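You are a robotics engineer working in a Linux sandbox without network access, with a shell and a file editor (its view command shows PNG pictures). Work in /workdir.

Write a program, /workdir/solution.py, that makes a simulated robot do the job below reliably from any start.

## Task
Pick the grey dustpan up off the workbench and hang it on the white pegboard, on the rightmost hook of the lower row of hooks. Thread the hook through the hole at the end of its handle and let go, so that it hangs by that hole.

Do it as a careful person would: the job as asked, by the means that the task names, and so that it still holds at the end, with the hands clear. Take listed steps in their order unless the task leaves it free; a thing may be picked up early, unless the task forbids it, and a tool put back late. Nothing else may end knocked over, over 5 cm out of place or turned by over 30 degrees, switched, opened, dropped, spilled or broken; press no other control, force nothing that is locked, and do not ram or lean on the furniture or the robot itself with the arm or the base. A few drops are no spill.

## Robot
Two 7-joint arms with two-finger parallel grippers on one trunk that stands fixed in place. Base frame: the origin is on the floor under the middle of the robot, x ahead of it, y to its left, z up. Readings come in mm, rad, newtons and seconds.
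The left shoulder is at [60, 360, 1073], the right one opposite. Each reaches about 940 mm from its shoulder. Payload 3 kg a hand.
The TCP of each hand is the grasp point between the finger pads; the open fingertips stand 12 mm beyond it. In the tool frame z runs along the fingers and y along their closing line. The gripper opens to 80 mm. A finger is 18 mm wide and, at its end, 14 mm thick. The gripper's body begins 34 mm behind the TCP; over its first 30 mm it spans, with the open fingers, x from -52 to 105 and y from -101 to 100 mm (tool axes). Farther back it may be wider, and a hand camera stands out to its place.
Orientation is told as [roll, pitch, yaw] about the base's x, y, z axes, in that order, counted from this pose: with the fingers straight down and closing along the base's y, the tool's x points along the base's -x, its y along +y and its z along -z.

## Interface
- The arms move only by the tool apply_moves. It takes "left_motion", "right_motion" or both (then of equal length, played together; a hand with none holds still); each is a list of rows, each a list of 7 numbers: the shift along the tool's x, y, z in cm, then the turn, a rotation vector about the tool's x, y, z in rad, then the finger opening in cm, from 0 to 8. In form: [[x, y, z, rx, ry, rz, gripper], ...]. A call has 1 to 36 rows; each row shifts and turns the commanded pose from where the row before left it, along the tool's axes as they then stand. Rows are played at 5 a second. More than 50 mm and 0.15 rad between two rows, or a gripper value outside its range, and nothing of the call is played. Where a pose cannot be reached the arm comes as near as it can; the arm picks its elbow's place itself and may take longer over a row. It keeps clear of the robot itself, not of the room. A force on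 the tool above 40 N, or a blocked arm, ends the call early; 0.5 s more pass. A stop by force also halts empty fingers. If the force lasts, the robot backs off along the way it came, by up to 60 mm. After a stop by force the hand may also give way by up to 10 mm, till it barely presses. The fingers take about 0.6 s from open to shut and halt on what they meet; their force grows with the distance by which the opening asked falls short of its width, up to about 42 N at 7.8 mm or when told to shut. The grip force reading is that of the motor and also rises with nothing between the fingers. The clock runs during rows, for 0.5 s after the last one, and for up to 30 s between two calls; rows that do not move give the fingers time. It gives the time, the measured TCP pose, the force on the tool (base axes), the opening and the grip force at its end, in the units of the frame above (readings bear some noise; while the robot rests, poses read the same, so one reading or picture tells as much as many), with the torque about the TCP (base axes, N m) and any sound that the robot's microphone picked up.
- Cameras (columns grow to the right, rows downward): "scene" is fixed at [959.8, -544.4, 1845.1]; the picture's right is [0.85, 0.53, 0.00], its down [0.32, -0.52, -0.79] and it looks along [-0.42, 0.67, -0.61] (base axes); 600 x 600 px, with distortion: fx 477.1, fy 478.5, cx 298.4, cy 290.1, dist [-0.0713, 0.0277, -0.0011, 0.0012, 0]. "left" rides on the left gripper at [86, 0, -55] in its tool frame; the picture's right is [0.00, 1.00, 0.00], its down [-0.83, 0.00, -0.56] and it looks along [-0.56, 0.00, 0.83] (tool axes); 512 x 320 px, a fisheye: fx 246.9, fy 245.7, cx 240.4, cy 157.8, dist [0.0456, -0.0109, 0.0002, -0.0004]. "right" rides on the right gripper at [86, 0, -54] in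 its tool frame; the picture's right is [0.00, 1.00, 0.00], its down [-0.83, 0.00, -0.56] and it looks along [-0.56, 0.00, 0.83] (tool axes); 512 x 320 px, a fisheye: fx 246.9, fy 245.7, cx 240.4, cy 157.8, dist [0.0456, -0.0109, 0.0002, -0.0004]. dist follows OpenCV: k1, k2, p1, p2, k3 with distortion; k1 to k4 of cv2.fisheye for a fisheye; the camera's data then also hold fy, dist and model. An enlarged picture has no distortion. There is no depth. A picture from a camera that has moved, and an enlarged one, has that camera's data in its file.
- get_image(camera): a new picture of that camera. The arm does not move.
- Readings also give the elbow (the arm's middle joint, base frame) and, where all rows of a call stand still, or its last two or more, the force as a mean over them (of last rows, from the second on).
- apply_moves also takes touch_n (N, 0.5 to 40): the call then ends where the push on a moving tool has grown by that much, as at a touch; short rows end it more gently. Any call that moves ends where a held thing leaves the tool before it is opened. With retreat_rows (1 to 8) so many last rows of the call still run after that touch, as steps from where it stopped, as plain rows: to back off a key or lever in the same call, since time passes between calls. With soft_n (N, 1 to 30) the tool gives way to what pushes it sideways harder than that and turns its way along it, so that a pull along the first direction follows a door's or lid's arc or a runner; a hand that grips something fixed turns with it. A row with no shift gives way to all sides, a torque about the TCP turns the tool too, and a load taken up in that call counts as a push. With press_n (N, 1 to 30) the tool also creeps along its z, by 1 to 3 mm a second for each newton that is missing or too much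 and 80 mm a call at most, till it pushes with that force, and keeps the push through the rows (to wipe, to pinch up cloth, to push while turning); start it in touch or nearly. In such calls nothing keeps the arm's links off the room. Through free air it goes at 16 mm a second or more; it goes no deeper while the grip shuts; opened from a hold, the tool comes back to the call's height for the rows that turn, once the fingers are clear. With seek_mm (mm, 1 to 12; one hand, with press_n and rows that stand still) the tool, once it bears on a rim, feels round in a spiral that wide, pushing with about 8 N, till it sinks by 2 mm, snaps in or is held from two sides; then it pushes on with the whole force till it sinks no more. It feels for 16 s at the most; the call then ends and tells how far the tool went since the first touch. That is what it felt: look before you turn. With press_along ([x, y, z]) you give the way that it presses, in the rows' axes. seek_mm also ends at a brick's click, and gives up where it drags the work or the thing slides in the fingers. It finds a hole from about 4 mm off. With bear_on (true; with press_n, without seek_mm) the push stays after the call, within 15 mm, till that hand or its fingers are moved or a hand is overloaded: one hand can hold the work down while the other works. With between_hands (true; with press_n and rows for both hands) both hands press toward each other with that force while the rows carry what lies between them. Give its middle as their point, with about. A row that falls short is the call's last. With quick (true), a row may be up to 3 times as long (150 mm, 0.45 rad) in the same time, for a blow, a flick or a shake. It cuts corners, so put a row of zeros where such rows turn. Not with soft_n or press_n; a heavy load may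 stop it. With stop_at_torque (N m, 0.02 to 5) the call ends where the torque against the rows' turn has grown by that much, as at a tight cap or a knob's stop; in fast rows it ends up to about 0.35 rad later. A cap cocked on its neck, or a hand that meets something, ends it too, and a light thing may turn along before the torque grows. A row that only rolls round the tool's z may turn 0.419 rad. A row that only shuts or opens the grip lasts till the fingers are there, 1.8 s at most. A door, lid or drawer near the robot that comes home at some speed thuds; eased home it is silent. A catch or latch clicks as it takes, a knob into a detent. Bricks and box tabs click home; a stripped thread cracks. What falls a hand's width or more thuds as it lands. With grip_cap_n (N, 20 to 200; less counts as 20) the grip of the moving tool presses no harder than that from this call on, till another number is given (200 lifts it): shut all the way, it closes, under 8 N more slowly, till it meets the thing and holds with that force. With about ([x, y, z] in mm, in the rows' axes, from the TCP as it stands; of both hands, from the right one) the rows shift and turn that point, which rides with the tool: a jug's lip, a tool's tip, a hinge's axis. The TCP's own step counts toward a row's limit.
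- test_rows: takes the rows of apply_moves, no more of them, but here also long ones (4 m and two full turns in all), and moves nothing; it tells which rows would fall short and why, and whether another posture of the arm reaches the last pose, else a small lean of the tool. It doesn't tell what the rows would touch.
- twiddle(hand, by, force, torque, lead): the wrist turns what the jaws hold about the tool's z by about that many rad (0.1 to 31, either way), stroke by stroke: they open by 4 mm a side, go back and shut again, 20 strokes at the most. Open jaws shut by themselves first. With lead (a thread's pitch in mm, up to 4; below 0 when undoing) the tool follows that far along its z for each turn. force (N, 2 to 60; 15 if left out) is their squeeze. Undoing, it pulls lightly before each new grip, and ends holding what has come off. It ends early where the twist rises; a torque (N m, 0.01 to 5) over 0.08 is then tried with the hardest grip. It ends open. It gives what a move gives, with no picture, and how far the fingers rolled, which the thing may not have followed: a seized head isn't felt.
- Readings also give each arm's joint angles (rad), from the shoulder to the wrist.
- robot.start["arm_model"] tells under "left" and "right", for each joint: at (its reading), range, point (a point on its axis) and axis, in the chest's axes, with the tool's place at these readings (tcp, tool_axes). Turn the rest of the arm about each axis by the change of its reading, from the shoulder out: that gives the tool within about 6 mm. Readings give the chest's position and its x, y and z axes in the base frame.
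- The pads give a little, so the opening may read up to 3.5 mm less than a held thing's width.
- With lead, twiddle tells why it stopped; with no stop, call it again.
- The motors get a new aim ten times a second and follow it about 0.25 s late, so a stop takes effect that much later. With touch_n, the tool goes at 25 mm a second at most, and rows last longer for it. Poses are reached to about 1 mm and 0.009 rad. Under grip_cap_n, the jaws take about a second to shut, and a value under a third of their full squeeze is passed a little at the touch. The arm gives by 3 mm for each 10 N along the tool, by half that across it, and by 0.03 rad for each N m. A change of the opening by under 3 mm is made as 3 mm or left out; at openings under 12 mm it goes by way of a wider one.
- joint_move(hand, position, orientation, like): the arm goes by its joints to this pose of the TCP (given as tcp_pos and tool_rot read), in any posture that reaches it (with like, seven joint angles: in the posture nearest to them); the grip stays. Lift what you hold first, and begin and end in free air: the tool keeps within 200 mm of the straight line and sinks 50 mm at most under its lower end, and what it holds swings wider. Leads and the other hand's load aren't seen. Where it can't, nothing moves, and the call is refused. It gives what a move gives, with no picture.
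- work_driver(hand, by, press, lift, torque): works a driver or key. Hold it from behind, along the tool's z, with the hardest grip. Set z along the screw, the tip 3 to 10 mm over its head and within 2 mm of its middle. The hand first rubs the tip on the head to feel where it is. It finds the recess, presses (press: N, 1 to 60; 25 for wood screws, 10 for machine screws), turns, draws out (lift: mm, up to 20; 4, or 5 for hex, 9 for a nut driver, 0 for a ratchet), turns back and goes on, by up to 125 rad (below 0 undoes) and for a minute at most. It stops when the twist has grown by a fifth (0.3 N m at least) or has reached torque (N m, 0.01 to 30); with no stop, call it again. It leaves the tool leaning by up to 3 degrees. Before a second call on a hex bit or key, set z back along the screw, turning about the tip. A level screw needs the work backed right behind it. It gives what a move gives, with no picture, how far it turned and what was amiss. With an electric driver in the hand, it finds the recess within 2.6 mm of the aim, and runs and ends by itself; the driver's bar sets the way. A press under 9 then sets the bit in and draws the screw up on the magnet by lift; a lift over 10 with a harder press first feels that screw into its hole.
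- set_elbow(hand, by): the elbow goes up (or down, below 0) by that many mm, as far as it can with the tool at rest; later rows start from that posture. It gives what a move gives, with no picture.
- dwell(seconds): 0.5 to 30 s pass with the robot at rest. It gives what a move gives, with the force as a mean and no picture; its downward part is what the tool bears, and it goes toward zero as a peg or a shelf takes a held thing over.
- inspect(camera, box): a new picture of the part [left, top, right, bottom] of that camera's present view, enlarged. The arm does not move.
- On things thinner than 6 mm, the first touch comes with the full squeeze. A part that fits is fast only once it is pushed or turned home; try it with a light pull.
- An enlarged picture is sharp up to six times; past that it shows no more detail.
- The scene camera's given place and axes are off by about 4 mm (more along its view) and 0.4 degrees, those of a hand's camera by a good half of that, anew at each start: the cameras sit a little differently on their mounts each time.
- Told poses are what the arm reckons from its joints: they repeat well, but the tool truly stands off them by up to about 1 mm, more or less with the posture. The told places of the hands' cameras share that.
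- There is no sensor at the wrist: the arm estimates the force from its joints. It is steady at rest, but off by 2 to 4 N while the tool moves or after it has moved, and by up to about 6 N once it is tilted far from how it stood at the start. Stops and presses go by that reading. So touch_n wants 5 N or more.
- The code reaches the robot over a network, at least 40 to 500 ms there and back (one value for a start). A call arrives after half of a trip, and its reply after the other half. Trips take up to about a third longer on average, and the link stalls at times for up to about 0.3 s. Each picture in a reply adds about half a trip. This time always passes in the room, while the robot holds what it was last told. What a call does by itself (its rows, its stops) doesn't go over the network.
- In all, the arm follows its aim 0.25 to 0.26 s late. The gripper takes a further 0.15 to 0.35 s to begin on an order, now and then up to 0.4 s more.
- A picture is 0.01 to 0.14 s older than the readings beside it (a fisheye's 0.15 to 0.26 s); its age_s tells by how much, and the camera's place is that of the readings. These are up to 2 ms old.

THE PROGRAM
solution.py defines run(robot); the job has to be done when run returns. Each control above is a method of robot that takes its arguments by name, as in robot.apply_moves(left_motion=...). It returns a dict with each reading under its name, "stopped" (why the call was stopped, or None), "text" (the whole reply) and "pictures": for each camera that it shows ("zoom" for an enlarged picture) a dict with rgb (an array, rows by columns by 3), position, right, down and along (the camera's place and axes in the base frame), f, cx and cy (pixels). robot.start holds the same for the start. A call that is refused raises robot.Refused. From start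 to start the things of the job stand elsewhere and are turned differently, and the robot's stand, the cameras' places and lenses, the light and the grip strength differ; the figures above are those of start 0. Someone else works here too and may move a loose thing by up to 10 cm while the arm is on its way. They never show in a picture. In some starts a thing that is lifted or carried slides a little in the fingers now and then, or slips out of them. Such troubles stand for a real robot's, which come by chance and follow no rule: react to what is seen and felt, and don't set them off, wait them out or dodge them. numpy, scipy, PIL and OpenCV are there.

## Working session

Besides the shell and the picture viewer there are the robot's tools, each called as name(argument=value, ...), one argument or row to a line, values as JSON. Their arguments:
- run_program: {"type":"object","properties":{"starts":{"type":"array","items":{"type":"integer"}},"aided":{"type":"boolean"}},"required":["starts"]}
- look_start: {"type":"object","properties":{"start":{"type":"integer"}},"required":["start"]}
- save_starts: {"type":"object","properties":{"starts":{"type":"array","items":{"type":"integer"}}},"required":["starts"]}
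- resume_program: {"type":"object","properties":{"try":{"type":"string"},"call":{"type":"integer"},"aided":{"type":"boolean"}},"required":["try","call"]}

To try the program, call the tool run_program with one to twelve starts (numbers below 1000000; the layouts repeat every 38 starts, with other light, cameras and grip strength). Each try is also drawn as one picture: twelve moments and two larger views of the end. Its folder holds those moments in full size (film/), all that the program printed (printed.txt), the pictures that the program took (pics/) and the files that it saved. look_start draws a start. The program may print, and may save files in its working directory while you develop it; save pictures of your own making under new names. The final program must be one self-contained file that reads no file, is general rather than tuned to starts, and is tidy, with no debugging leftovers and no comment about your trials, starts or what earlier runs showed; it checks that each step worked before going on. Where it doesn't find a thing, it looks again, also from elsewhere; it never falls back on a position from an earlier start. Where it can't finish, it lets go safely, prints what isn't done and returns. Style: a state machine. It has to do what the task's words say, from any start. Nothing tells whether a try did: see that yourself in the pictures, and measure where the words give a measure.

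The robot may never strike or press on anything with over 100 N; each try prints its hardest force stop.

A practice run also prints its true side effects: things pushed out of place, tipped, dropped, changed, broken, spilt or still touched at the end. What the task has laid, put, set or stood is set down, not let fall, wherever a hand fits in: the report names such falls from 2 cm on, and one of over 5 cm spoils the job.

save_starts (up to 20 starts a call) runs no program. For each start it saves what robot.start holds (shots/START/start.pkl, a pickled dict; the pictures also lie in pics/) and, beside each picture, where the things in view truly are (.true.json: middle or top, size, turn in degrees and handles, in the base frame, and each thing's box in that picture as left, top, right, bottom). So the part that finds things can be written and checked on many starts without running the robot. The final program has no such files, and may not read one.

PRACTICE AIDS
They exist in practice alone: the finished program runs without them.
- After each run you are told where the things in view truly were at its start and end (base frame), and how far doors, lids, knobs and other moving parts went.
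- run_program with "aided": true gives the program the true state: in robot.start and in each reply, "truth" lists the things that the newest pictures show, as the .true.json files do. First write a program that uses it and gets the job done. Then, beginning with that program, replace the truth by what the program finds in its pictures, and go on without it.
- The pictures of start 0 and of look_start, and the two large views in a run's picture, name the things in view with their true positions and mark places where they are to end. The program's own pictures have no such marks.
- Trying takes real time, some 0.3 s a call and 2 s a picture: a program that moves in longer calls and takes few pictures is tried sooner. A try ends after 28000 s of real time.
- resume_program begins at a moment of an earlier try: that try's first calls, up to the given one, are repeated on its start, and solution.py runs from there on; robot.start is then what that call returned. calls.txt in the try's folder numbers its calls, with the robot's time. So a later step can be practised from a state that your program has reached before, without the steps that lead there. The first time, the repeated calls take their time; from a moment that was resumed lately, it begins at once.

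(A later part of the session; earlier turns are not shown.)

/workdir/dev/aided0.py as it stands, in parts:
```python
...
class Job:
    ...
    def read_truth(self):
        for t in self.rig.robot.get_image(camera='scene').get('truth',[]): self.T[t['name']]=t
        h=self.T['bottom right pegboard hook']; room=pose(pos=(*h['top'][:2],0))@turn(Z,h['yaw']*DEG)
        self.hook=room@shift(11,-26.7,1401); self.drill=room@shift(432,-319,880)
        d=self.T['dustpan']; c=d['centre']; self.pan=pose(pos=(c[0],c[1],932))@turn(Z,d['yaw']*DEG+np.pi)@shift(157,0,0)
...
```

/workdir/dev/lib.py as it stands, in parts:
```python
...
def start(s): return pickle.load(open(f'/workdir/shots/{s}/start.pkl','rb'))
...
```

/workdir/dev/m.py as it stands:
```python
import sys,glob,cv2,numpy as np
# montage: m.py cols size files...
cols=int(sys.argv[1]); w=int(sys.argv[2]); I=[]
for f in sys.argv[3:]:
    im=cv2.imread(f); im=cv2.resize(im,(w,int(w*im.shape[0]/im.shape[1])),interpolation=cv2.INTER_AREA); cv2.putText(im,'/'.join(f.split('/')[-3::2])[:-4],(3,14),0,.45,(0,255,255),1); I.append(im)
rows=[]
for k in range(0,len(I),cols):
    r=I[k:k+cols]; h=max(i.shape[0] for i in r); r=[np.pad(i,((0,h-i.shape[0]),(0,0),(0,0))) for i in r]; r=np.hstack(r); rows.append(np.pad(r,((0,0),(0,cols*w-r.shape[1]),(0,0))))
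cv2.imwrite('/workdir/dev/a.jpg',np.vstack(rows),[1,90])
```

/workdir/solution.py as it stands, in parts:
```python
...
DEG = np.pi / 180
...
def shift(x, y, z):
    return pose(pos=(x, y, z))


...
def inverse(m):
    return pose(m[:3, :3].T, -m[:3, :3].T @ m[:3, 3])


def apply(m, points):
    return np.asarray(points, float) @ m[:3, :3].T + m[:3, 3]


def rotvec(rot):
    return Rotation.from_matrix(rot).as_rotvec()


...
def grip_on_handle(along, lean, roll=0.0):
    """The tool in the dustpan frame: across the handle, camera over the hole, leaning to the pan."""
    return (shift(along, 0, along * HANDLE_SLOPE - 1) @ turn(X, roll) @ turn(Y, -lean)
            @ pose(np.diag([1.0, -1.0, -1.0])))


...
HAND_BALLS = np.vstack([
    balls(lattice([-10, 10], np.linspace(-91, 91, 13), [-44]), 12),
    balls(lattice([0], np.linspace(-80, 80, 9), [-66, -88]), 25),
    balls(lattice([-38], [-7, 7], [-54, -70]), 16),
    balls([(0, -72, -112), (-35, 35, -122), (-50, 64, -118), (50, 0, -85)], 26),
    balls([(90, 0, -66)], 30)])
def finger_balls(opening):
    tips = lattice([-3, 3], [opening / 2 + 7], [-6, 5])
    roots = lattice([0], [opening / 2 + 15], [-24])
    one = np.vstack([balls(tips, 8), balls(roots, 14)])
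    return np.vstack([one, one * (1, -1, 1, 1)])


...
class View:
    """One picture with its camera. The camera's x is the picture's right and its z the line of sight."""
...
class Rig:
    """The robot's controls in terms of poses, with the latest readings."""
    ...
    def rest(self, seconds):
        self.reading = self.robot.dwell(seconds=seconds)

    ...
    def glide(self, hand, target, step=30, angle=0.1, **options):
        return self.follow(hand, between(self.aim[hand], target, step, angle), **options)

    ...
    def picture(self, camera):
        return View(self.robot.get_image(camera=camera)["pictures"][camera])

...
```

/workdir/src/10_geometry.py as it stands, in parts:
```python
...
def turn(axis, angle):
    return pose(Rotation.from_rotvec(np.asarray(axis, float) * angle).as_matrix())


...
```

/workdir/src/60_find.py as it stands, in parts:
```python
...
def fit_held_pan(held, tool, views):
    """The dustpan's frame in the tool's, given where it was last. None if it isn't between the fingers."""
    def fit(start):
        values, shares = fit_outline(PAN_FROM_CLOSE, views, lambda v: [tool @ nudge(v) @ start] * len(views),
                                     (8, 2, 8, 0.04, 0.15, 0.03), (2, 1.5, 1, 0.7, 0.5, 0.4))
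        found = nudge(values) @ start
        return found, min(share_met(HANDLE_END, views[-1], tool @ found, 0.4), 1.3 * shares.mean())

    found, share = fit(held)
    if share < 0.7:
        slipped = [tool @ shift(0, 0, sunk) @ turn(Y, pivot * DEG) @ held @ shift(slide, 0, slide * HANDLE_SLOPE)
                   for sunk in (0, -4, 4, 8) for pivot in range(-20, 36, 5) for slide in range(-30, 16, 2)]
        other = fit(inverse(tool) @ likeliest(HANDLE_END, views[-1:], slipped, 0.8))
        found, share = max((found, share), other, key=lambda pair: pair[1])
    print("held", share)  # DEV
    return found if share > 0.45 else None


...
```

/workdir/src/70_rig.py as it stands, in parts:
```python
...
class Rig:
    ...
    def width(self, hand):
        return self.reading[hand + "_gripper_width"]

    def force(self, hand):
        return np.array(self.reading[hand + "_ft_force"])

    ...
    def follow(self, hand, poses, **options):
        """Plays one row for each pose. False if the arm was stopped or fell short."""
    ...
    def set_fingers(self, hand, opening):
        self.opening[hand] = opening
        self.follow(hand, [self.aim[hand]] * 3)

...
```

View /workdir/dev/a.jpg

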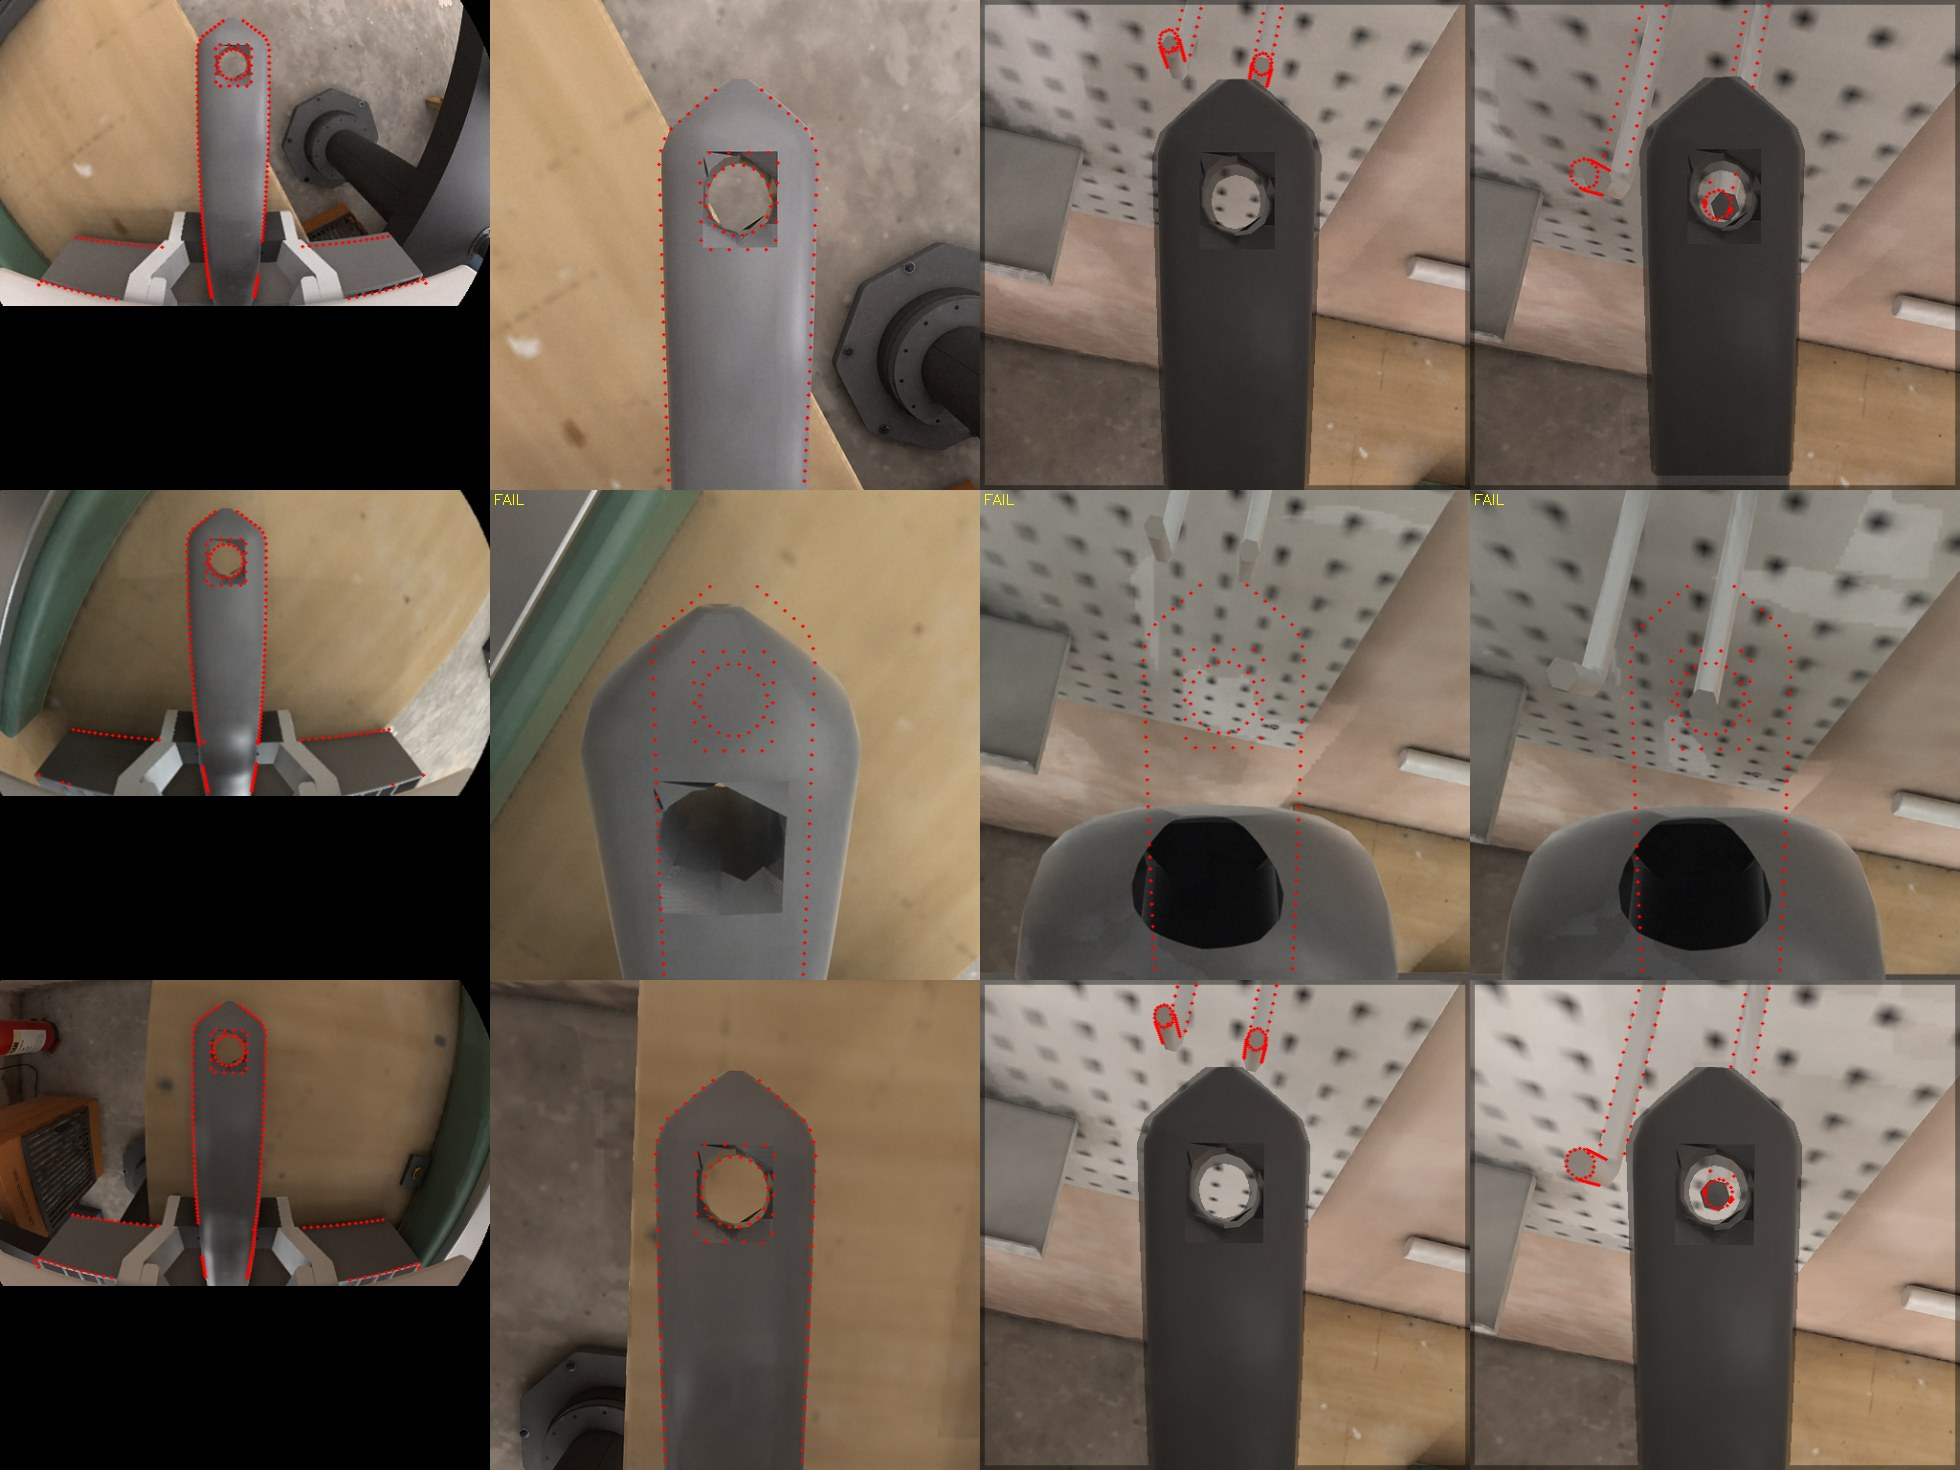

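```bash
cd /workdir && cat runs/014_start5/printed.txt; cat runs/014_start5/calls.txt | cut -c1-150 | tail -25; ls runs/014_start5 runs/014_start5/film; grep width runs/014_start{0,12}/printed.txt; python3 dev/m.py 4 490 $(ls runs/014_start5/film/* | tail -8)
```

```text
{'left': np.float64(25.0), 'right': -99}
route 2 [-0.06 -0.45 -0.1  -0.02 -0.07  0.46 -0.18] 0.0
(np.float64(29.869267331028524), np.int64(0), array([ 0.29,  0.52,  0.55,  1.63, -0.54,  0.91, -2.21]), array([-0.22, -0.32,  0.19,  1.7 , -0.47,  1.27, -2.13]), np.float64(25.0), np.float64(25.0))
route 5 [ 0.19  1.04  0.6   0.17 -0.51 -1.3  -2.25] 0.7
width 22.0 [ 1.8  1.2 -1.7]
route 5 [-0.5  -0.83 -0.37  0.07  0.06  0.36  0.09] 0.7
t 34.8
12 14.7 s joint_move
13 14.8 s get_image
14 14.9 s inspect
15 15.0 s get_image
16 16.7 s apply_moves
17 18.0 s apply_moves
18 18.1 s get_image
19 18.3 s inspect
20 19.9 s apply_moves
21 21.5 s apply_moves
22 21.6 s get_image
23 21.7 s inspect
24 23.5 s apply_moves
25 23.6 s get_image
26 23.7 s inspect
27 25.9 s joint_move
28 27.1 s joint_move
29 28.7 s joint_move
30 30.6 s joint_move
31 30.7 s get_image
32 30.8 s inspect
33 33.5 s apply_moves
34 33.6 s get_image
35 33.7 s inspect
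36 34.8 s dwell
runs/014_start5:
calls.txt
film
film.png
pics
printed.txt
solution.py

runs/014_start5/film:
00_0s.png
01_0s.png
02_2s.png
03_2s.png
04_7s.png
05_13s.png
06_15s.png
07_21s.png
08_27s.png
09_27s.png
10_34s.png
11_35s.png
runs/014_start0/printed.txt:width 22.0 [-0.2  0.   0.4]
runs/014_start12/printed.txt:width 21.8 [-0.5 -1.7  0.6]
```

View /workdir/dev/a.jpg

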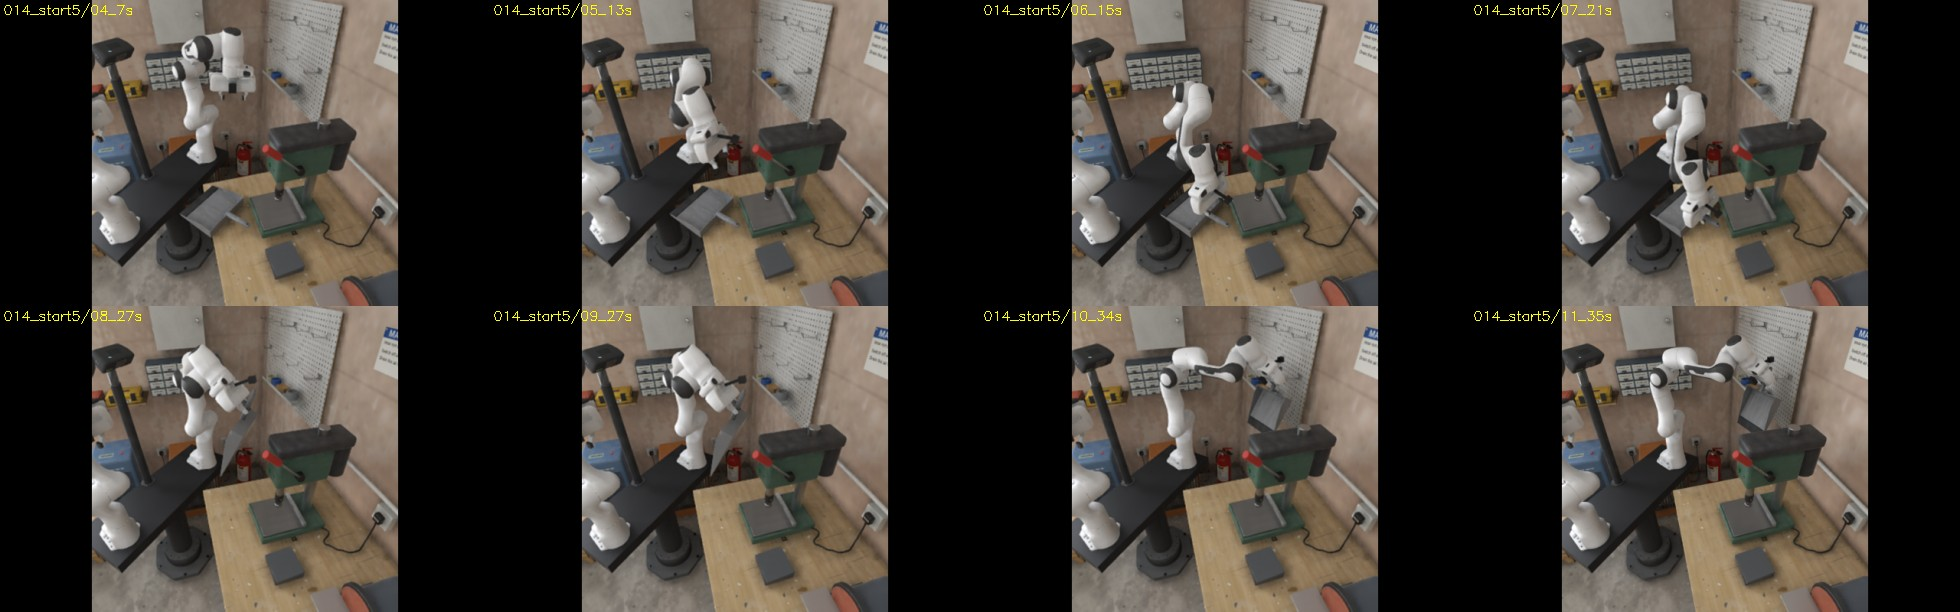

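```bash
cd /workdir && python3 - <<'E'
p='src/60_find.py'; s=open(p).read()
s=s.replace("for pivot in range(-20, 36, 5)","for pivot in range(-20, 41, 4)")
open(p,'w').write(s)
E
cat > dev/x.py <<'E'
def held_now(rig,hand,held):
    tool=rig.tool(hand); w=rig.picture(hand); z=View(rig.robot.inspect(camera=hand,box=[140,0,340,200])['pictures']['zoom'])
    c=np.vstack([HAND_BALLS[:-1],finger_balls(22)])
    for v in(w,z): v.cover=np.c_[apply(tool,c[:,:3]),c[:,3]]
    return fit_held_pan(held,tool,[w,z])
def run(robot):
    np.set_printoptions(precision=2,suppress=True,linewidth=170)
    rig=Rig(robot); hand='left'; rig.opening[hand]=0; grip=grip_on_handle(-70,15*DEG); held=inverse(grip)
    for dz in(0,5,5,10,10,0,0,20,20,30,0):
        if dz: rig.glide(hand,shift(0,0,dz)@rig.aim[hand],3)
        rig.rest(1); r=rig.reading
        h=held_now(rig,hand,held)
        if h is not None: held=h
        e=held@grip
        print(dz,rig.tool(hand)[2,3],r[hand+'_gripper_width'],r[hand+'_gripper_force'],r[hand+'_ft_force'],r[hand+'_ft_torque'],h is not None,'tcp in pan',inverse(held)[:3,3],np.degrees(rotvec(e[:3,:3])))
E
cat src/*.py dev/x.py > solution.py; sed -n 18,26p runs/014_start0/calls.txt
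```

```text
18 23.3 s get_image
19 23.7 s inspect
20 25.5 s apply_moves
21 27.2 s apply_moves
22 27.4 s get_image
23 27.8 s inspect
24 29.8 s apply_moves
25 30.0 s get_image
26 30.4 s inspect
```

resume_program(
  try="014_start5",
  call=21,
  aided=true,
)

```text
start 5: the program ran to its end; ended at 56 s after 40 calls; force stops 0; side effects: dustpan is still touched; picture: runs/017_start5/film.png
truly, at the start (base frame, mm): dustpan middle [511.0, -99.0, 912.0], turned 173.0 degrees; bottom right pegboard hook top [663.0, 566.0, 1403.0], turned -45.0 degrees; borer feed lever middle [775.0, -50.0, 1298.0], turned to -0.0 degrees (shut 0.0, open 80.0); borer switch middle [692.0, 16.0, 1200.0], turned to -12.0 degrees (shut -12.0, open 12.0)
truly, at the end (base frame, mm): dustpan middle [524.0, -99.0, 978.0], turned 173.0 degrees; bottom right pegboard hook top [663.0, 566.0, 1403.0], turned -45.0 degrees; borer spindle middle [742.0, 35.0, 1110.0], slid to -0.0 (shut 0.0, open 55.0); borer switch middle [692.0, 16.0, 1200.0], turned to -12.0 degrees (shut -12.0, open 12.0); door offcut middle [865.0, -168.0, 907.0], turned -41.0 degrees; door offcut middle [865.0, -168.0, 889.0], turned -45.0 degrees; borer feed lever middle [775.0, -50.0, 1298.0], turned to -0.0 degrees (shut 0.0, open 80.0)
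truly, parts that move: borer feed lever turns from 0 (shut) to 80 (open) degrees: -0 at the start, -0 to -0 on the way, -0 at the end; borer switch turns from -12 (shut) to 12 (open) degrees: -12 at the start, -12 to -12 on the way, -12 at the end; borer spindle slides from 0 (shut) to 55 (open) mm: -0 at the start, -0 to -0 on the way, -0 at the end
held 0.8157643455110218
0 924.7 22.0 19.8 [1.9, 1.2, -1.7] [-0.25, 0.02, 0.17] True tcp in pan [-68.53  -0.66 -10.62] [-0.05  0.69 -0.33]
held 0.817840882749376
5 929.1 22.0 20.2 [1.7, 0.3, -3.5] [-0.01, -0.06, 0.13] True tcp in pan [-68.37  -1.05 -11.65] [-0.3   1.02 -0.11]
held 0.7956982349669844
5 934.7 22.0 19.4 [0.7, -0.6, -2.0] [0.13, 0.01, 0.07] True tcp in pan [-68.65  -0.92 -11.07] [-0.47  2.38 -0.25]
held 0.7812717026815038
10 944.7 22.0 20.0 [-0.2, 0.1, -2.7] [0.1, -0.24, 0.12] True tcp in pan [-69.03  -0.94 -11.6 ] [-0.37  4.78 -0.4 ]
held 0.754803033019745
10 955.1 22.0 19.9 [-0.7, 0.5, -2.8] [0.0, -0.26, 0.05] True tcp in pan [-69.05  -0.84 -11.24] [-0.43  7.2  -0.49]
held 0.7564106810373025
0 955.1 22.0 19.3 [-0.7, 0.5, -2.6] [0.04, -0.19, 0.04] True tcp in pan [-69.03  -0.95 -11.27] [-0.44  7.21 -0.48]
held 0.75569817211783
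0 955.1 22.0 20.4 [-0.6, 0.7, -2.6] [0.02, -0.18, 0.05] True tcp in pan [-69.02  -0.95 -11.31] [-0.44  7.24 -0.49]
held 0.7452896112498938
20 974.6 22.0 19.9 [0.4, 0.8, -3.4] [0.03, -0.05, 0.09] True tcp in pan [-69.75  -0.34 -11.14] [-0.38 11.77 -0.47]
held 0.7276063735634504
20 995.1 22.0 19.6 [1.9, 1.5, -3.7] [-0.11, -0.02, 0.04] True tcp in pan [-70.01  -0.53 -11.26] [-0.4  16.59 -0.45]
held 0.6535634817100396
30 1025.1 22.0 19.8 [0.9, 0.2, -2.7] [0.03, -0.08, 0.16] True tcp in pan [-70.06  -1.56 -15.09] [ 0.32 20.81  0.24]
held 0.6518993946323299
0 1025.1 22.0 19.4 [0.8, 0.2, -2.6] [0.02, -0.09, 0.18] True tcp in pan [-70.08  -1.57 -15.02] [ 0.2  20.87  0.26]
```

```bash
cd /workdir && cat > dev/x.py <<'E'
def run(robot):
    np.set_printoptions(precision=2,suppress=True,linewidth=170)
    rig=Rig(robot); hand='left'
    def rep(t): rig.rest(1); r=rig.reading; print(t,r[hand+'_gripper_width'],r[hand+'_gripper_force'])
    rep('start'); print(robot.start['text'][:900])
    z=lambda g,n=3,**k: robot.apply_moves(**{hand+'_motion':[[0,0,0,0,0,0,g]]*n},**k)
    z(0,cap:=5,grip_cap_n=200); rep('cap200')
    z(4); z(1.2,6); rep('12')
    z(4); z(0,1); rep('0 one row')
    z(4); z(0,10,grip_cap_n=100); rep('cap100')
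E
cat src/*.py dev/x.py > solution.py; grep -il "grip" runs/*/printed.txt; grep -h -i "gripper_force\|gf" runs/*/printed.txt | head
```

```text
runs/005_start0/printed.txt
runs/007_start34/printed.txt
left_gripper_force: 0.1
right_gripper_force: 0.1
left_gripper_force: 0.0
right_gripper_force: 0.1
left_gripper_force: 0.1
right_gripper_force: 0.0
left_gripper_force: 0.0
right_gripper_force: 0.0
dict_keys(['stopped', 'text', 'time_s', 'left_tcp_pos', 'left_tool_rot', 'left_ft_force', 'left_ft_torque', 'left_gripper_width', 'left_gripper_force', 'left_joint angles', 'left_elbow', 'right_tcp_pos', 'right_tool_rot', 'right_ft_force', 'right_ft_torque', 'right_gripper_width', 'right_gripper_force', 'right_joint angles', 'right_elbow', "left joints allow a turn about the tool's z of", 'chest position', 'chest axes', 'truth', 'pictures']) dict_keys([])
left_gripper_force: 0.1
```

resume_program(
  try="014_start5",
  call=21,
  aided=true,
)

```text
start 5: the program ran to its end; ended at 42 s after 12 calls; force stops 0; side effects: dustpan is still touched; picture: runs/018_start5/film.png
truly, at the start (base frame, mm): dustpan middle [511.0, -99.0, 912.0], turned 173.0 degrees; bottom right pegboard hook top [663.0, 566.0, 1403.0], turned -45.0 degrees; borer feed lever middle [775.0, -50.0, 1298.0], turned to -0.0 degrees (shut 0.0, open 80.0); borer switch middle [692.0, 16.0, 1200.0], turned to -12.0 degrees (shut -12.0, open 12.0)
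truly, at the end (base frame, mm): dustpan middle [512.0, -97.0, 912.0], turned 173.0 degrees; bottom right pegboard hook top [663.0, 566.0, 1403.0], turned -45.0 degrees; door offcut middle [865.0, -168.0, 907.0], turned -41.0 degrees; door offcut middle [865.0, -168.0, 889.0], turned -45.0 degrees; borer spindle middle [742.0, 35.0, 1110.0], slid to -0.0 (shut 0.0, open 55.0); borer switch middle [692.0, 16.0, 1200.0], turned to -12.0 degrees (shut -12.0, open 12.0); borer feed lever middle [775.0, -50.0, 1298.0], turned to -0.0 degrees (shut 0.0, open 80.0)
truly, parts that move: borer feed lever turns from 0 (shut) to 80 (open) degrees: -0 at the start, -0 to -0 on the way, -0 at the end; borer switch turns from -12 (shut) to 12 (open) degrees: -12 at the start, -12 to -12 on the way, -12 at the end; borer spindle slides from 0 (shut) to 55 (open) mm: -0 at the start, -0 to -0 on the way, -0 at the end
start 22.0 19.8
time_s: 21.5
left_tcp_pos: [597.7, -109.0, 924.7]
left_tool_rot: [0.0, 0.26, 3.019]
left_ft_force: [1.8, 1.2, -1.7]
left_mean force: [1.79, 0.89, -1.58]
left_ft_torque: [-0.22, 0.1, 0.15]
left_gripper_width: 22.0
left_gripper_force: 19.9
left_joint angles: [0.325, 0.63, 0.483, 1.682, -0.634, 0.756, -2.128]
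left_elbow: [279.9, 246.1, 1285.0]
right_tcp_pos: [330.1, -439.9, 1450.3]
right_tool_rot: [0.0, 0.002, 0.004]
right_ft_force: [0.6, 0.8, 1.0]
right_mean force: [0.69, 0.76, 0.99]
right_ft_torque: [0.1, 0.14, 0.09]
right_gripper_width: 80.0
right_gripper_force: 0.1
right_joint angles: [-0.044, -0.545, -0.12, 1.557, -0.073, 2.126, -0.188]
right_elbow: [-34.1, -365.9, 1386.1]
left joints allow a turn about the tool's z of: [1.745, -5.061]
chest position: [-0.0, 0.0, 1073.1]
chest axes: [[1.0, 0.0, 0.0], [0.0, 1.0, 0.0], [0.0, 0.0, 1.0]]
cap200 22.0 19.6
12 22.0 19.8
0 one row 22.0 20.2
cap100 22.0 20.1
```

resume_program(
  try="014_start0",
  call=21,
  aided=true,
)

```text
start 0: the program ran to its end; ended at 50 s after 12 calls; force stops 0; side effects: dustpan is still touched; picture: runs/019_start0/film.png
truly, at the start (base frame, mm): dustpan middle [494.0, -1.0, 912.0], turned 106.0 degrees; bottom right pegboard hook top [698.0, 602.0, 1403.0], turned -45.0 degrees
truly, at the end (base frame, mm): dustpan middle [494.0, -1.0, 912.0], turned 106.0 degrees; bottom right pegboard hook top [698.0, 602.0, 1403.0], turned -45.0 degrees; door offcut middle [745.0, -179.0, 907.0], turned -41.0 degrees; door offcut middle [745.0, -179.0, 889.0], turned -45.0 degrees; borer spindle middle [778.0, 71.0, 1110.0], slid to -0.0 (shut 0.0, open 55.0); borer switch middle [727.0, 51.0, 1200.0], turned to -12.0 degrees (shut -12.0, open 12.0)
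truly, parts that move: borer switch turns from -12 (shut) to 12 (open) degrees: -12 at the start, -12 to -12 on the way, -12 at the end; borer feed lever turns from 0 (shut) to 80 (open) degrees: -0 at the start, -0 to -0 on the way, -0 at the end; borer spindle slides from 0 (shut) to 55 (open) mm: -0 at the start, -0 to -0 on the way, -0 at the end
start 22.0 42.2
time_s: 27.2
left_tcp_pos: [517.8, -84.1, 924.4]
left_tool_rot: [0.005, 0.262, 1.854]
left_ft_force: [-0.2, 0.0, 0.4]
left_mean force: [-0.29, -0.09, 0.18]
left_ft_torque: [0.13, 0.21, 0.08]
left_gripper_width: 22.0
left_gripper_force: 41.9
left_joint angles: [-0.328, 0.815, 1.166, 1.986, -0.915, 0.74, -3.135]
left_elbow: [322.8, 370.0, 1266.1]
right_tcp_pos: [330.4, -439.3, 1449.6]
right_tool_rot: [0.0, 0.003, 0.0]
right_ft_force: [-0.7, -1.1, -0.2]
right_mean force: [-0.72, -1.08, -0.23]
right_ft_torque: [0.19, 0.03, -0.09]
right_gripper_width: 79.9
right_gripper_force: 0.2
right_joint angles: [0.665, -0.653, -0.412, 1.539, -0.304, 2.194, 0.15]
right_elbow: [-24.0, -467.0, 1369.9]
left joints allow a turn about the tool's z of: [0.524, -5.934]
chest position: [-0.0, 0.1, 1073.1]
chest axes: [[1.0, 0.0, 0.0], [0.0, 1.0, 0.0], [0.0, 0.0, 1.0]]
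cap200 22.0 41.9
12 22.0 41.9
0 one row 22.0 42.4
cap100 22.0 41.9
```

```bash
cd /workdir && cat > solution.py <<'E'
def run(robot):
    rows=[[0,0,0,0,0,0,0]]*8
    r=robot.apply_moves(left_motion=rows,right_motion=rows)
    print('GRIP',r['left_gripper_width'],r['left_gripper_force'],r['right_gripper_force'])
E
```

```text
(no output)
```

run_program(
  starts=[0,5,1,2,3,4,6,7,8,9,10,11],
  aided=true,
)

```text
start 0: the program ran to its end; ended at 3 s after 1 calls; force stops 0; side effects: none; picture: runs/020_start0/film.png
truly, at the start (base frame, mm): dustpan middle [494.0, -1.0, 912.0], turned 106.0 degrees; bottom right pegboard hook top [698.0, 602.0, 1403.0], turned -45.0 degrees
truly, at the end (base frame, mm): dustpan middle [494.0, -1.0, 912.0], turned 106.0 degrees; bottom right pegboard hook top [698.0, 602.0, 1403.0], turned -45.0 degrees
GRIP 0.0 32.9 32.9

start 5: the program ran to its end; ended at 3 s after 1 calls; force stops 0; side effects: none; picture: runs/020_start5/film.png
truly, at the start (base frame, mm): dustpan middle [511.0, -99.0, 912.0], turned 173.0 degrees; bottom right pegboard hook top [663.0, 566.0, 1403.0], turned -45.0 degrees; borer feed lever middle [775.0, -50.0, 1298.0], turned to -0.0 degrees (shut 0.0, open 80.0); borer switch middle [692.0, 16.0, 1200.0], turned to -12.0 degrees (shut -12.0, open 12.0)
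truly, at the end (base frame, mm): dustpan middle [511.0, -99.0, 912.0], turned 173.0 degrees; bottom right pegboard hook top [663.0, 566.0, 1403.0], turned -45.0 degrees; borer feed lever middle [775.0, -50.0, 1298.0], turned to -0.0 degrees (shut 0.0, open 80.0); borer switch middle [692.0, 16.0, 1200.0], turned to -12.0 degrees (shut -12.0, open 12.0)
truly, parts that move: borer feed lever turns from 0 (shut) to 80 (open) degrees: -0 at the start, -0 to -0 on the way, -0 at the end; borer switch turns from -12 (shut) to 12 (open) degrees: -12 at the start, -12 to -12 on the way, -12 at the end
GRIP 0.0 15.8 15.6

start 1: the program ran to its end; ended at 3 s after 1 calls; force stops 0; side effects: none; picture: runs/020_start1/film.png
truly, at the start (base frame, mm): dustpan middle [470.0, -2.0, 912.0], turned -99.0 degrees; bottom right pegboard hook top [663.0, 566.0, 1403.0], turned -45.0 degrees; borer feed lever middle [775.0, -50.0, 1298.0], turned to -0.0 degrees (shut 0.0, open 80.0); borer switch middle [692.0, 16.0, 1200.0], turned to -12.0 degrees (shut -12.0, open 12.0)
truly, at the end (base frame, mm): dustpan middle [470.0, -2.0, 912.0], turned -99.0 degrees; bottom right pegboard hook top [663.0, 566.0, 1403.0], turned -45.0 degrees; borer feed lever middle [775.0, -50.0, 1298.0], turned to -0.0 degrees (shut 0.0, open 80.0); borer switch middle [692.0, 16.0, 1200.0], turned to -12.0 degrees (shut -12.0, open 12.0)
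truly, parts that move: borer feed lever turns from 0 (shut) to 80 (open) degrees: -0 at the start, -0 to -0 on the way, -0 at the end; borer switch turns from -12 (shut) to 12 (open) degrees: -12 at the start, -12 to -12 on the way, -12 at the end
GRIP 0.0 18.7 18.7

start 2: the program ran to its end; ended at 3 s after 1 calls; force stops 0; side effects: none; picture: runs/020_start2/film.png
truly, at the start (base frame, mm): dustpan middle [429.0, -149.0, 912.0], turned -144.0 degrees; bottom right pegboard hook top [627.0, 390.0, 1403.0], turned -45.0 degrees; cloth tape reel middle [493.0, 535.0, 1232.0], turned -45.0 degrees; cork block middle [394.0, 634.0, 1223.0], turned -38.0 degrees; borer switch middle [656.0, -161.0, 1200.0], turned to -12.0 degrees (shut -12.0, open 12.0); masking tape reel middle [302.0, 726.0, 1226.0], turned -45.0 degrees
truly, at the end (base frame, mm): dustpan middle [429.0, -149.0, 912.0], turned -144.0 degrees; bottom right pegboard hook top [627.0, 390.0, 1403.0], turned -45.0 degrees; cloth tape reel middle [493.0, 535.0, 1232.0], turned -45.0 degrees; cork block middle [394.0, 634.0, 1223.0], turned -38.0 degrees; borer switch middle [656.0, -161.0, 1200.0], turned to -12.0 degrees (shut -12.0, open 12.0); masking tape reel middle [302.0, 726.0, 1226.0], turned -45.0 degrees
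truly, parts that move: borer switch turns from -12 (shut) to 12 (open) degrees: -12 at the start, -12 to -12 on the way, -12 at the end
GRIP 0.0 30.0 29.5

start 3: the program ran to its end; ended at 3 s after 1 calls; force stops 0; side effects: none; picture: runs/020_start3/film.png
truly, at the start (base frame, mm): dustpan middle [554.0, 43.0, 912.0], turned -164.0 degrees; bottom right pegboard hook top [698.0, 531.0, 1403.0], turned -45.0 degrees; borer feed lever middle [810.0, -85.0, 1298.0], turned to -0.0 degrees (shut 0.0, open 80.0); borer switch middle [727.0, -20.0, 1200.0], turned to -12.0 degrees (shut -12.0, open 12.0)
truly, at the end (base frame, mm): dustpan middle [554.0, 43.0, 912.0], turned -164.0 degrees; bottom right pegboard hook top [698.0, 531.0, 1403.0], turned -45.0 degrees; borer feed lever middle [810.0, -85.0, 1298.0], turned to -0.0 degrees (shut 0.0, open 80.0); borer switch middle [727.0, -20.0, 1200.0], turned to -12.0 degrees (shut -12.0, open 12.0)
truly, parts that move: borer feed lever turns from 0 (shut) to 80 (open) degrees: -0 at the start, -0 to -0 on the way, -0 at the end; borer switch turns from -12 (shut) to 12 (open) degrees: -12 at the start, -12 to -12 on the way, -12 at the end
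GRIP 0.0 22.3 16.3

start 4: the program ran to its end; ended at 3 s after 1 calls; force stops 0; side effects: none; picture: runs/020_start4/film.png
truly, at the start (base frame, mm): dustpan middle [595.0, -187.0, 912.0], turned 178.0 degrees; bottom right pegboard hook top [698.0, 531.0, 1403.0], turned -45.0 degrees
truly, at the end (base frame, mm): dustpan middle [595.0, -187.0, 912.0], turned 178.0 degrees; bottom right pegboard hook top [698.0, 531.0, 1403.0], turned -45.0 degrees
GRIP 0.0 23.7 25.1

start 6: the program ran to its end; ended at 3 s after 1 calls; force stops 0; side effects: none; picture: runs/020_start6/film.png
truly, at the start (base frame, mm): dustpan middle [549.0, 82.0, 912.0], turned 167.0 degrees; bottom right pegboard hook top [734.0, 637.0, 1403.0], turned -45.0 degrees
truly, at the end (base frame, mm): dustpan middle [549.0, 82.0, 912.0], turned 167.0 degrees; bottom right pegboard hook top [734.0, 637.0, 1403.0], turned -45.0 degrees
GRIP 0.0 27.1 27.6

start 7: the program ran to its end; ended at 3 s after 1 calls; force stops 0; side effects: none; picture: runs/020_start7/film.png
truly, at the start (base frame, mm): dustpan middle [589.0, 21.0, 912.0], turned 146.0 degrees; bottom right pegboard hook top [769.0, 602.0, 1403.0], turned -45.0 degrees
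truly, at the end (base frame, mm): dustpan middle [589.0, 21.0, 912.0], turned 146.0 degrees; bottom right pegboard hook top [769.0, 602.0, 1403.0], turned -45.0 degrees
GRIP 0.0 27.9 29.3

start 8: the program ran to its end; ended at 3 s after 1 calls; force stops 0; side effects: none; picture: runs/020_start8/film.png
truly, at the start (base frame, mm): dustpan middle [275.0, -419.0, 912.0], turned 83.0 degrees; bottom right pegboard hook top [819.0, -168.0, 1403.0], turned -90.0 degrees; borer switch middle [450.0, -578.0, 1200.0], turned to -12.0 degrees (shut -12.0, open 12.0); borer feed lever middle [463.0, -683.0, 1298.0], turned to -0.0 degrees (shut 0.0, open 80.0); borer spindle middle [500.0, -600.0, 1110.0], slid to -0.0 (shut 0.0, open 55.0)
truly, at the end (base frame, mm): dustpan middle [275.0, -419.0, 912.0], turned 83.0 degrees; bottom right pegboard hook top [819.0, -168.0, 1403.0], turned -90.0 degrees; borer switch middle [450.0, -578.0, 1200.0], turned to -12.0 degrees (shut -12.0, open 12.0); borer feed lever middle [463.0, -683.0, 1298.0], turned to -0.0 degrees (shut 0.0, open 80.0); borer spindle middle [500.0, -600.0, 1110.0], slid to -0.0 (shut 0.0, open 55.0)
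truly, parts that move: borer switch turns from -12 (shut) to 12 (open) degrees: -12 at the start, -12 to -12 on the way, -12 at the end; borer feed lever turns from 0 (shut) to 80 (open) degrees: -0 at the start, -0 to -0 on the way, -0 at the end; borer spindle slides from 0 (shut) to 55 (open) mm: -0 at the start, -0 to -0 on the way, -0 at the end
GRIP 0.0 21.9 21.8

start 9: the program ran to its end; ended at 3 s after 1 calls; force stops 0; side effects: none; picture: runs/020_start9/film.png
truly, at the start (base frame, mm): dustpan middle [607.0, -42.0, 912.0], turned -176.0 degrees; bottom right pegboard hook top [769.0, 602.0, 1403.0], turned -45.0 degrees
truly, at the end (base frame, mm): dustpan middle [607.0, -42.0, 912.0], turned -176.0 degrees; bottom right pegboard hook top [769.0, 602.0, 1403.0], turned -45.0 degrees
GRIP 0.0 30.2 31.3

start 10: the program ran to its end; ended at 3 s after 1 calls; force stops 0; side effects: none; picture: runs/020_start10/film.png
truly, at the start (base frame, mm): dustpan middle [433.0, -202.0, 912.0], turned 98.0 degrees; bottom right pegboard hook top [627.0, 389.0, 1403.0], turned -45.0 degrees; cloth tape reel middle [493.0, 535.0, 1232.0], turned -45.0 degrees; borer switch middle [656.0, -161.0, 1200.0], turned to -12.0 degrees (shut -12.0, open 12.0)
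truly, at the end (base frame, mm): dustpan middle [433.0, -202.0, 912.0], turned 98.0 degrees; bottom right pegboard hook top [627.0, 389.0, 1403.0], turned -45.0 degrees; cloth tape reel middle [493.0, 535.0, 1232.0], turned -45.0 degrees; borer switch middle [656.0, -161.0, 1200.0], turned to -12.0 degrees (shut -12.0, open 12.0)
truly, parts that move: borer switch turns from -12 (shut) to 12 (open) degrees: -12 at the start, -12 to -12 on the way, -12 at the end
GRIP 0.0 19.1 19.5

start 11: the program ran to its end; ended at 3 s after 1 calls; force stops 0; side effects: none; picture: runs/020_start11/film.png
truly, at the start (base frame, mm): dustpan middle [595.0, -57.0, 912.0], turned 170.0 degrees; bottom right pegboard hook top [734.0, 566.0, 1403.0], turned -45.0 degrees; borer feed lever middle [846.0, -50.0, 1298.0], turned to -0.0 degrees (shut 0.0, open 80.0); borer switch middle [762.0, 16.0, 1200.0], turned to -12.0 degrees (shut -12.0, open 12.0); cloth tape reel middle [599.0, 712.0, 1232.0], turned -45.0 degrees
truly, at the end (base frame, mm): dustpan middle [595.0, -57.0, 912.0], turned 170.0 degrees; bottom right pegboard hook top [734.0, 566.0, 1403.0], turned -45.0 degrees; borer feed lever middle [846.0, -50.0, 1298.0], turned to -0.0 degrees (shut 0.0, open 80.0); borer switch middle [762.0, 16.0, 1200.0], turned to -12.0 degrees (shut -12.0, open 12.0); cloth tape reel middle [599.0, 712.0, 1232.0], turned -45.0 degrees
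truly, parts that move: borer feed lever turns from 0 (shut) to 80 (open) degrees: -0 at the start, -0 to -0 on the way, -0 at the end; borer switch turns from -12 (shut) to 12 (open) degrees: -12 at the start, -12 to -12 on the way, -12 at the end
GRIP 0.0 28.8 30.0
```

```bash
cd /workdir && cat > dev/x.py <<'E'
def tilt(j,hand):
    j.read_truth(); c=np.array(j.T['dustpan']['centre']); return c
def run(robot):
    np.set_printoptions(precision=1,suppress=True,linewidth=170)
    j=Job(robot); rig=j.rig; hand='left'
    rig.set_fingers(hand,40)
    for along,lean,deep,roll in TRIALS:
        j.read_truth(); pan=j.pan@shift(-1.5,0,0); grip=shift(0,0,-deep)@grip_on_handle(along,lean*DEG,roll*DEG)
        rig.glide(hand,shift(0,0,50)@pan@grip,20)
        if not rig.glide(hand,pan@grip,8,touch_n=10): print('touch',(inverse(pan)@rig.tool(hand))[:3,3])
        rig.set_fingers(hand,0); rig.rest(.5); w=rig.width(hand)
        c0=apply(inverse(pan),tilt(j,hand))-(inverse(pan)@rig.tool(hand))[:3,3]
        rig.picture(hand)
        lip=np.array([PAN_LIP,0,PAN_FLOOR]); t0=(inverse(pan)@rig.aim[hand]); way=[]
        for a in np.arange(2,57,2)*DEG:
            p=t0.copy(); p[:3,3]=lip+apply(turn(Y,-a),t0[:3,3]-lip); way.append(pan@p)
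        rig.follow(hand,way); rig.rest(1); out=[]
        for k in range(2):
            c1=apply(inverse(pan),tilt(j,hand))-(inverse(pan)@rig.tool(hand))[:3,3]
            out.append(np.degrees(np.arctan2(-c1[2],-c1[0])-np.arctan2(-c0[2],-c0[0]))); rig.rest(4)
        rig.picture(hand)
        print('TRIAL',along,lean,deep,roll,'width',w,'pivot',np.array(out),c0,c1,rig.force(hand))
        rig.follow(hand,way[::-1]+[pan@t0]); rig.set_fingers(hand,40); rig.glide(hand,shift(0,0,50)@rig.aim[hand],20)
TRIALS=[(-70,15,0,0),(-92,15,0,0),(-85,40,0,0),(-101,0,7,0),(-92,15,-6,0),(-92,15,6,0)]
E
cat src/*.py dev/aided0.py dev/x.py > solution.py
```

```text
(no output)
```

resume_program(
  try="014_start5",
  call=15,
  aided=true,
)

```text
start 5: the program ran to its end; ended at 218 s after 104 calls; force stops 0; side effects: none; picture: runs/021_start5/film.png
truly, at the start (base frame, mm): dustpan middle [511.0, -99.0, 912.0], turned 173.0 degrees; bottom right pegboard hook top [663.0, 566.0, 1403.0], turned -45.0 degrees; borer feed lever middle [775.0, -50.0, 1298.0], turned to -0.0 degrees (shut 0.0, open 80.0); borer switch middle [692.0, 16.0, 1200.0], turned to -12.0 degrees (shut -12.0, open 12.0)
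truly, at the end (base frame, mm): dustpan middle [510.0, -95.0, 912.0], turned 173.0 degrees; bottom right pegboard hook top [663.0, 566.0, 1403.0], turned -45.0 degrees; borer spindle middle [742.0, 35.0, 1110.0], slid to -0.0 (shut 0.0, open 55.0); borer switch middle [692.0, 16.0, 1200.0], turned to -12.0 degrees (shut -12.0, open 12.0); door offcut middle [865.0, -168.0, 907.0], turned -41.0 degrees; door offcut middle [865.0, -168.0, 889.0], turned -45.0 degrees; borer feed lever middle [775.0, -50.0, 1298.0], turned to -0.0 degrees (shut 0.0, open 80.0)
truly, parts that move: borer feed lever turns from 0 (shut) to 80 (open) degrees: -0 at the start, -0 to -0 on the way, -0 at the end; borer switch turns from -12 (shut) to 12 (open) degrees: -12 at the start, -12 to -12 on the way, -12 at the end; borer spindle slides from 0 (shut) to 55 (open) mm: -0 at the start, -0 to -0 on the way, -0 at the end
TRIAL -70 15 0 0 width 22.0 pivot [37.7 37.7] [-84.9   0.8 -12.4] [-59.2   0.6 -61.4] [-0.5  0.6 -4. ]
TRIAL -92 15 0 0 width 22.0 pivot [25.3 25.3] [-64.7   0.9 -10.6] [-53.4   0.8 -36.8] [ 0.6  0.  -2.6]
TRIAL -85 40 0 0 width 22.0 pivot [30.4 30.4] [-71.2   0.5 -11.1] [-55.1  -0.2 -45.1] [ 0.4  1.9 -4.9]
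TRIAL -101 0 7 0 width 22.0 pivot [10.6 10.6] [-55.5   0.7  -3.2] [-53.6   0.8 -13.3] [ 1.5  1.8 -2.9]
TRIAL -92 15 -6 0 width 22.0 pivot [30.3 30.9] [-65.2   0.9 -17.1] [-47.7   0.8 -48.6] [ 1.2  0.8 -3.7]
TRIAL -92 15 6 0 width 22.0 pivot [31.4 31.4] [-65.2   0.9  -4.6] [-51.9   0.5 -37. ] [-1.3  0.7 -3.1]
```

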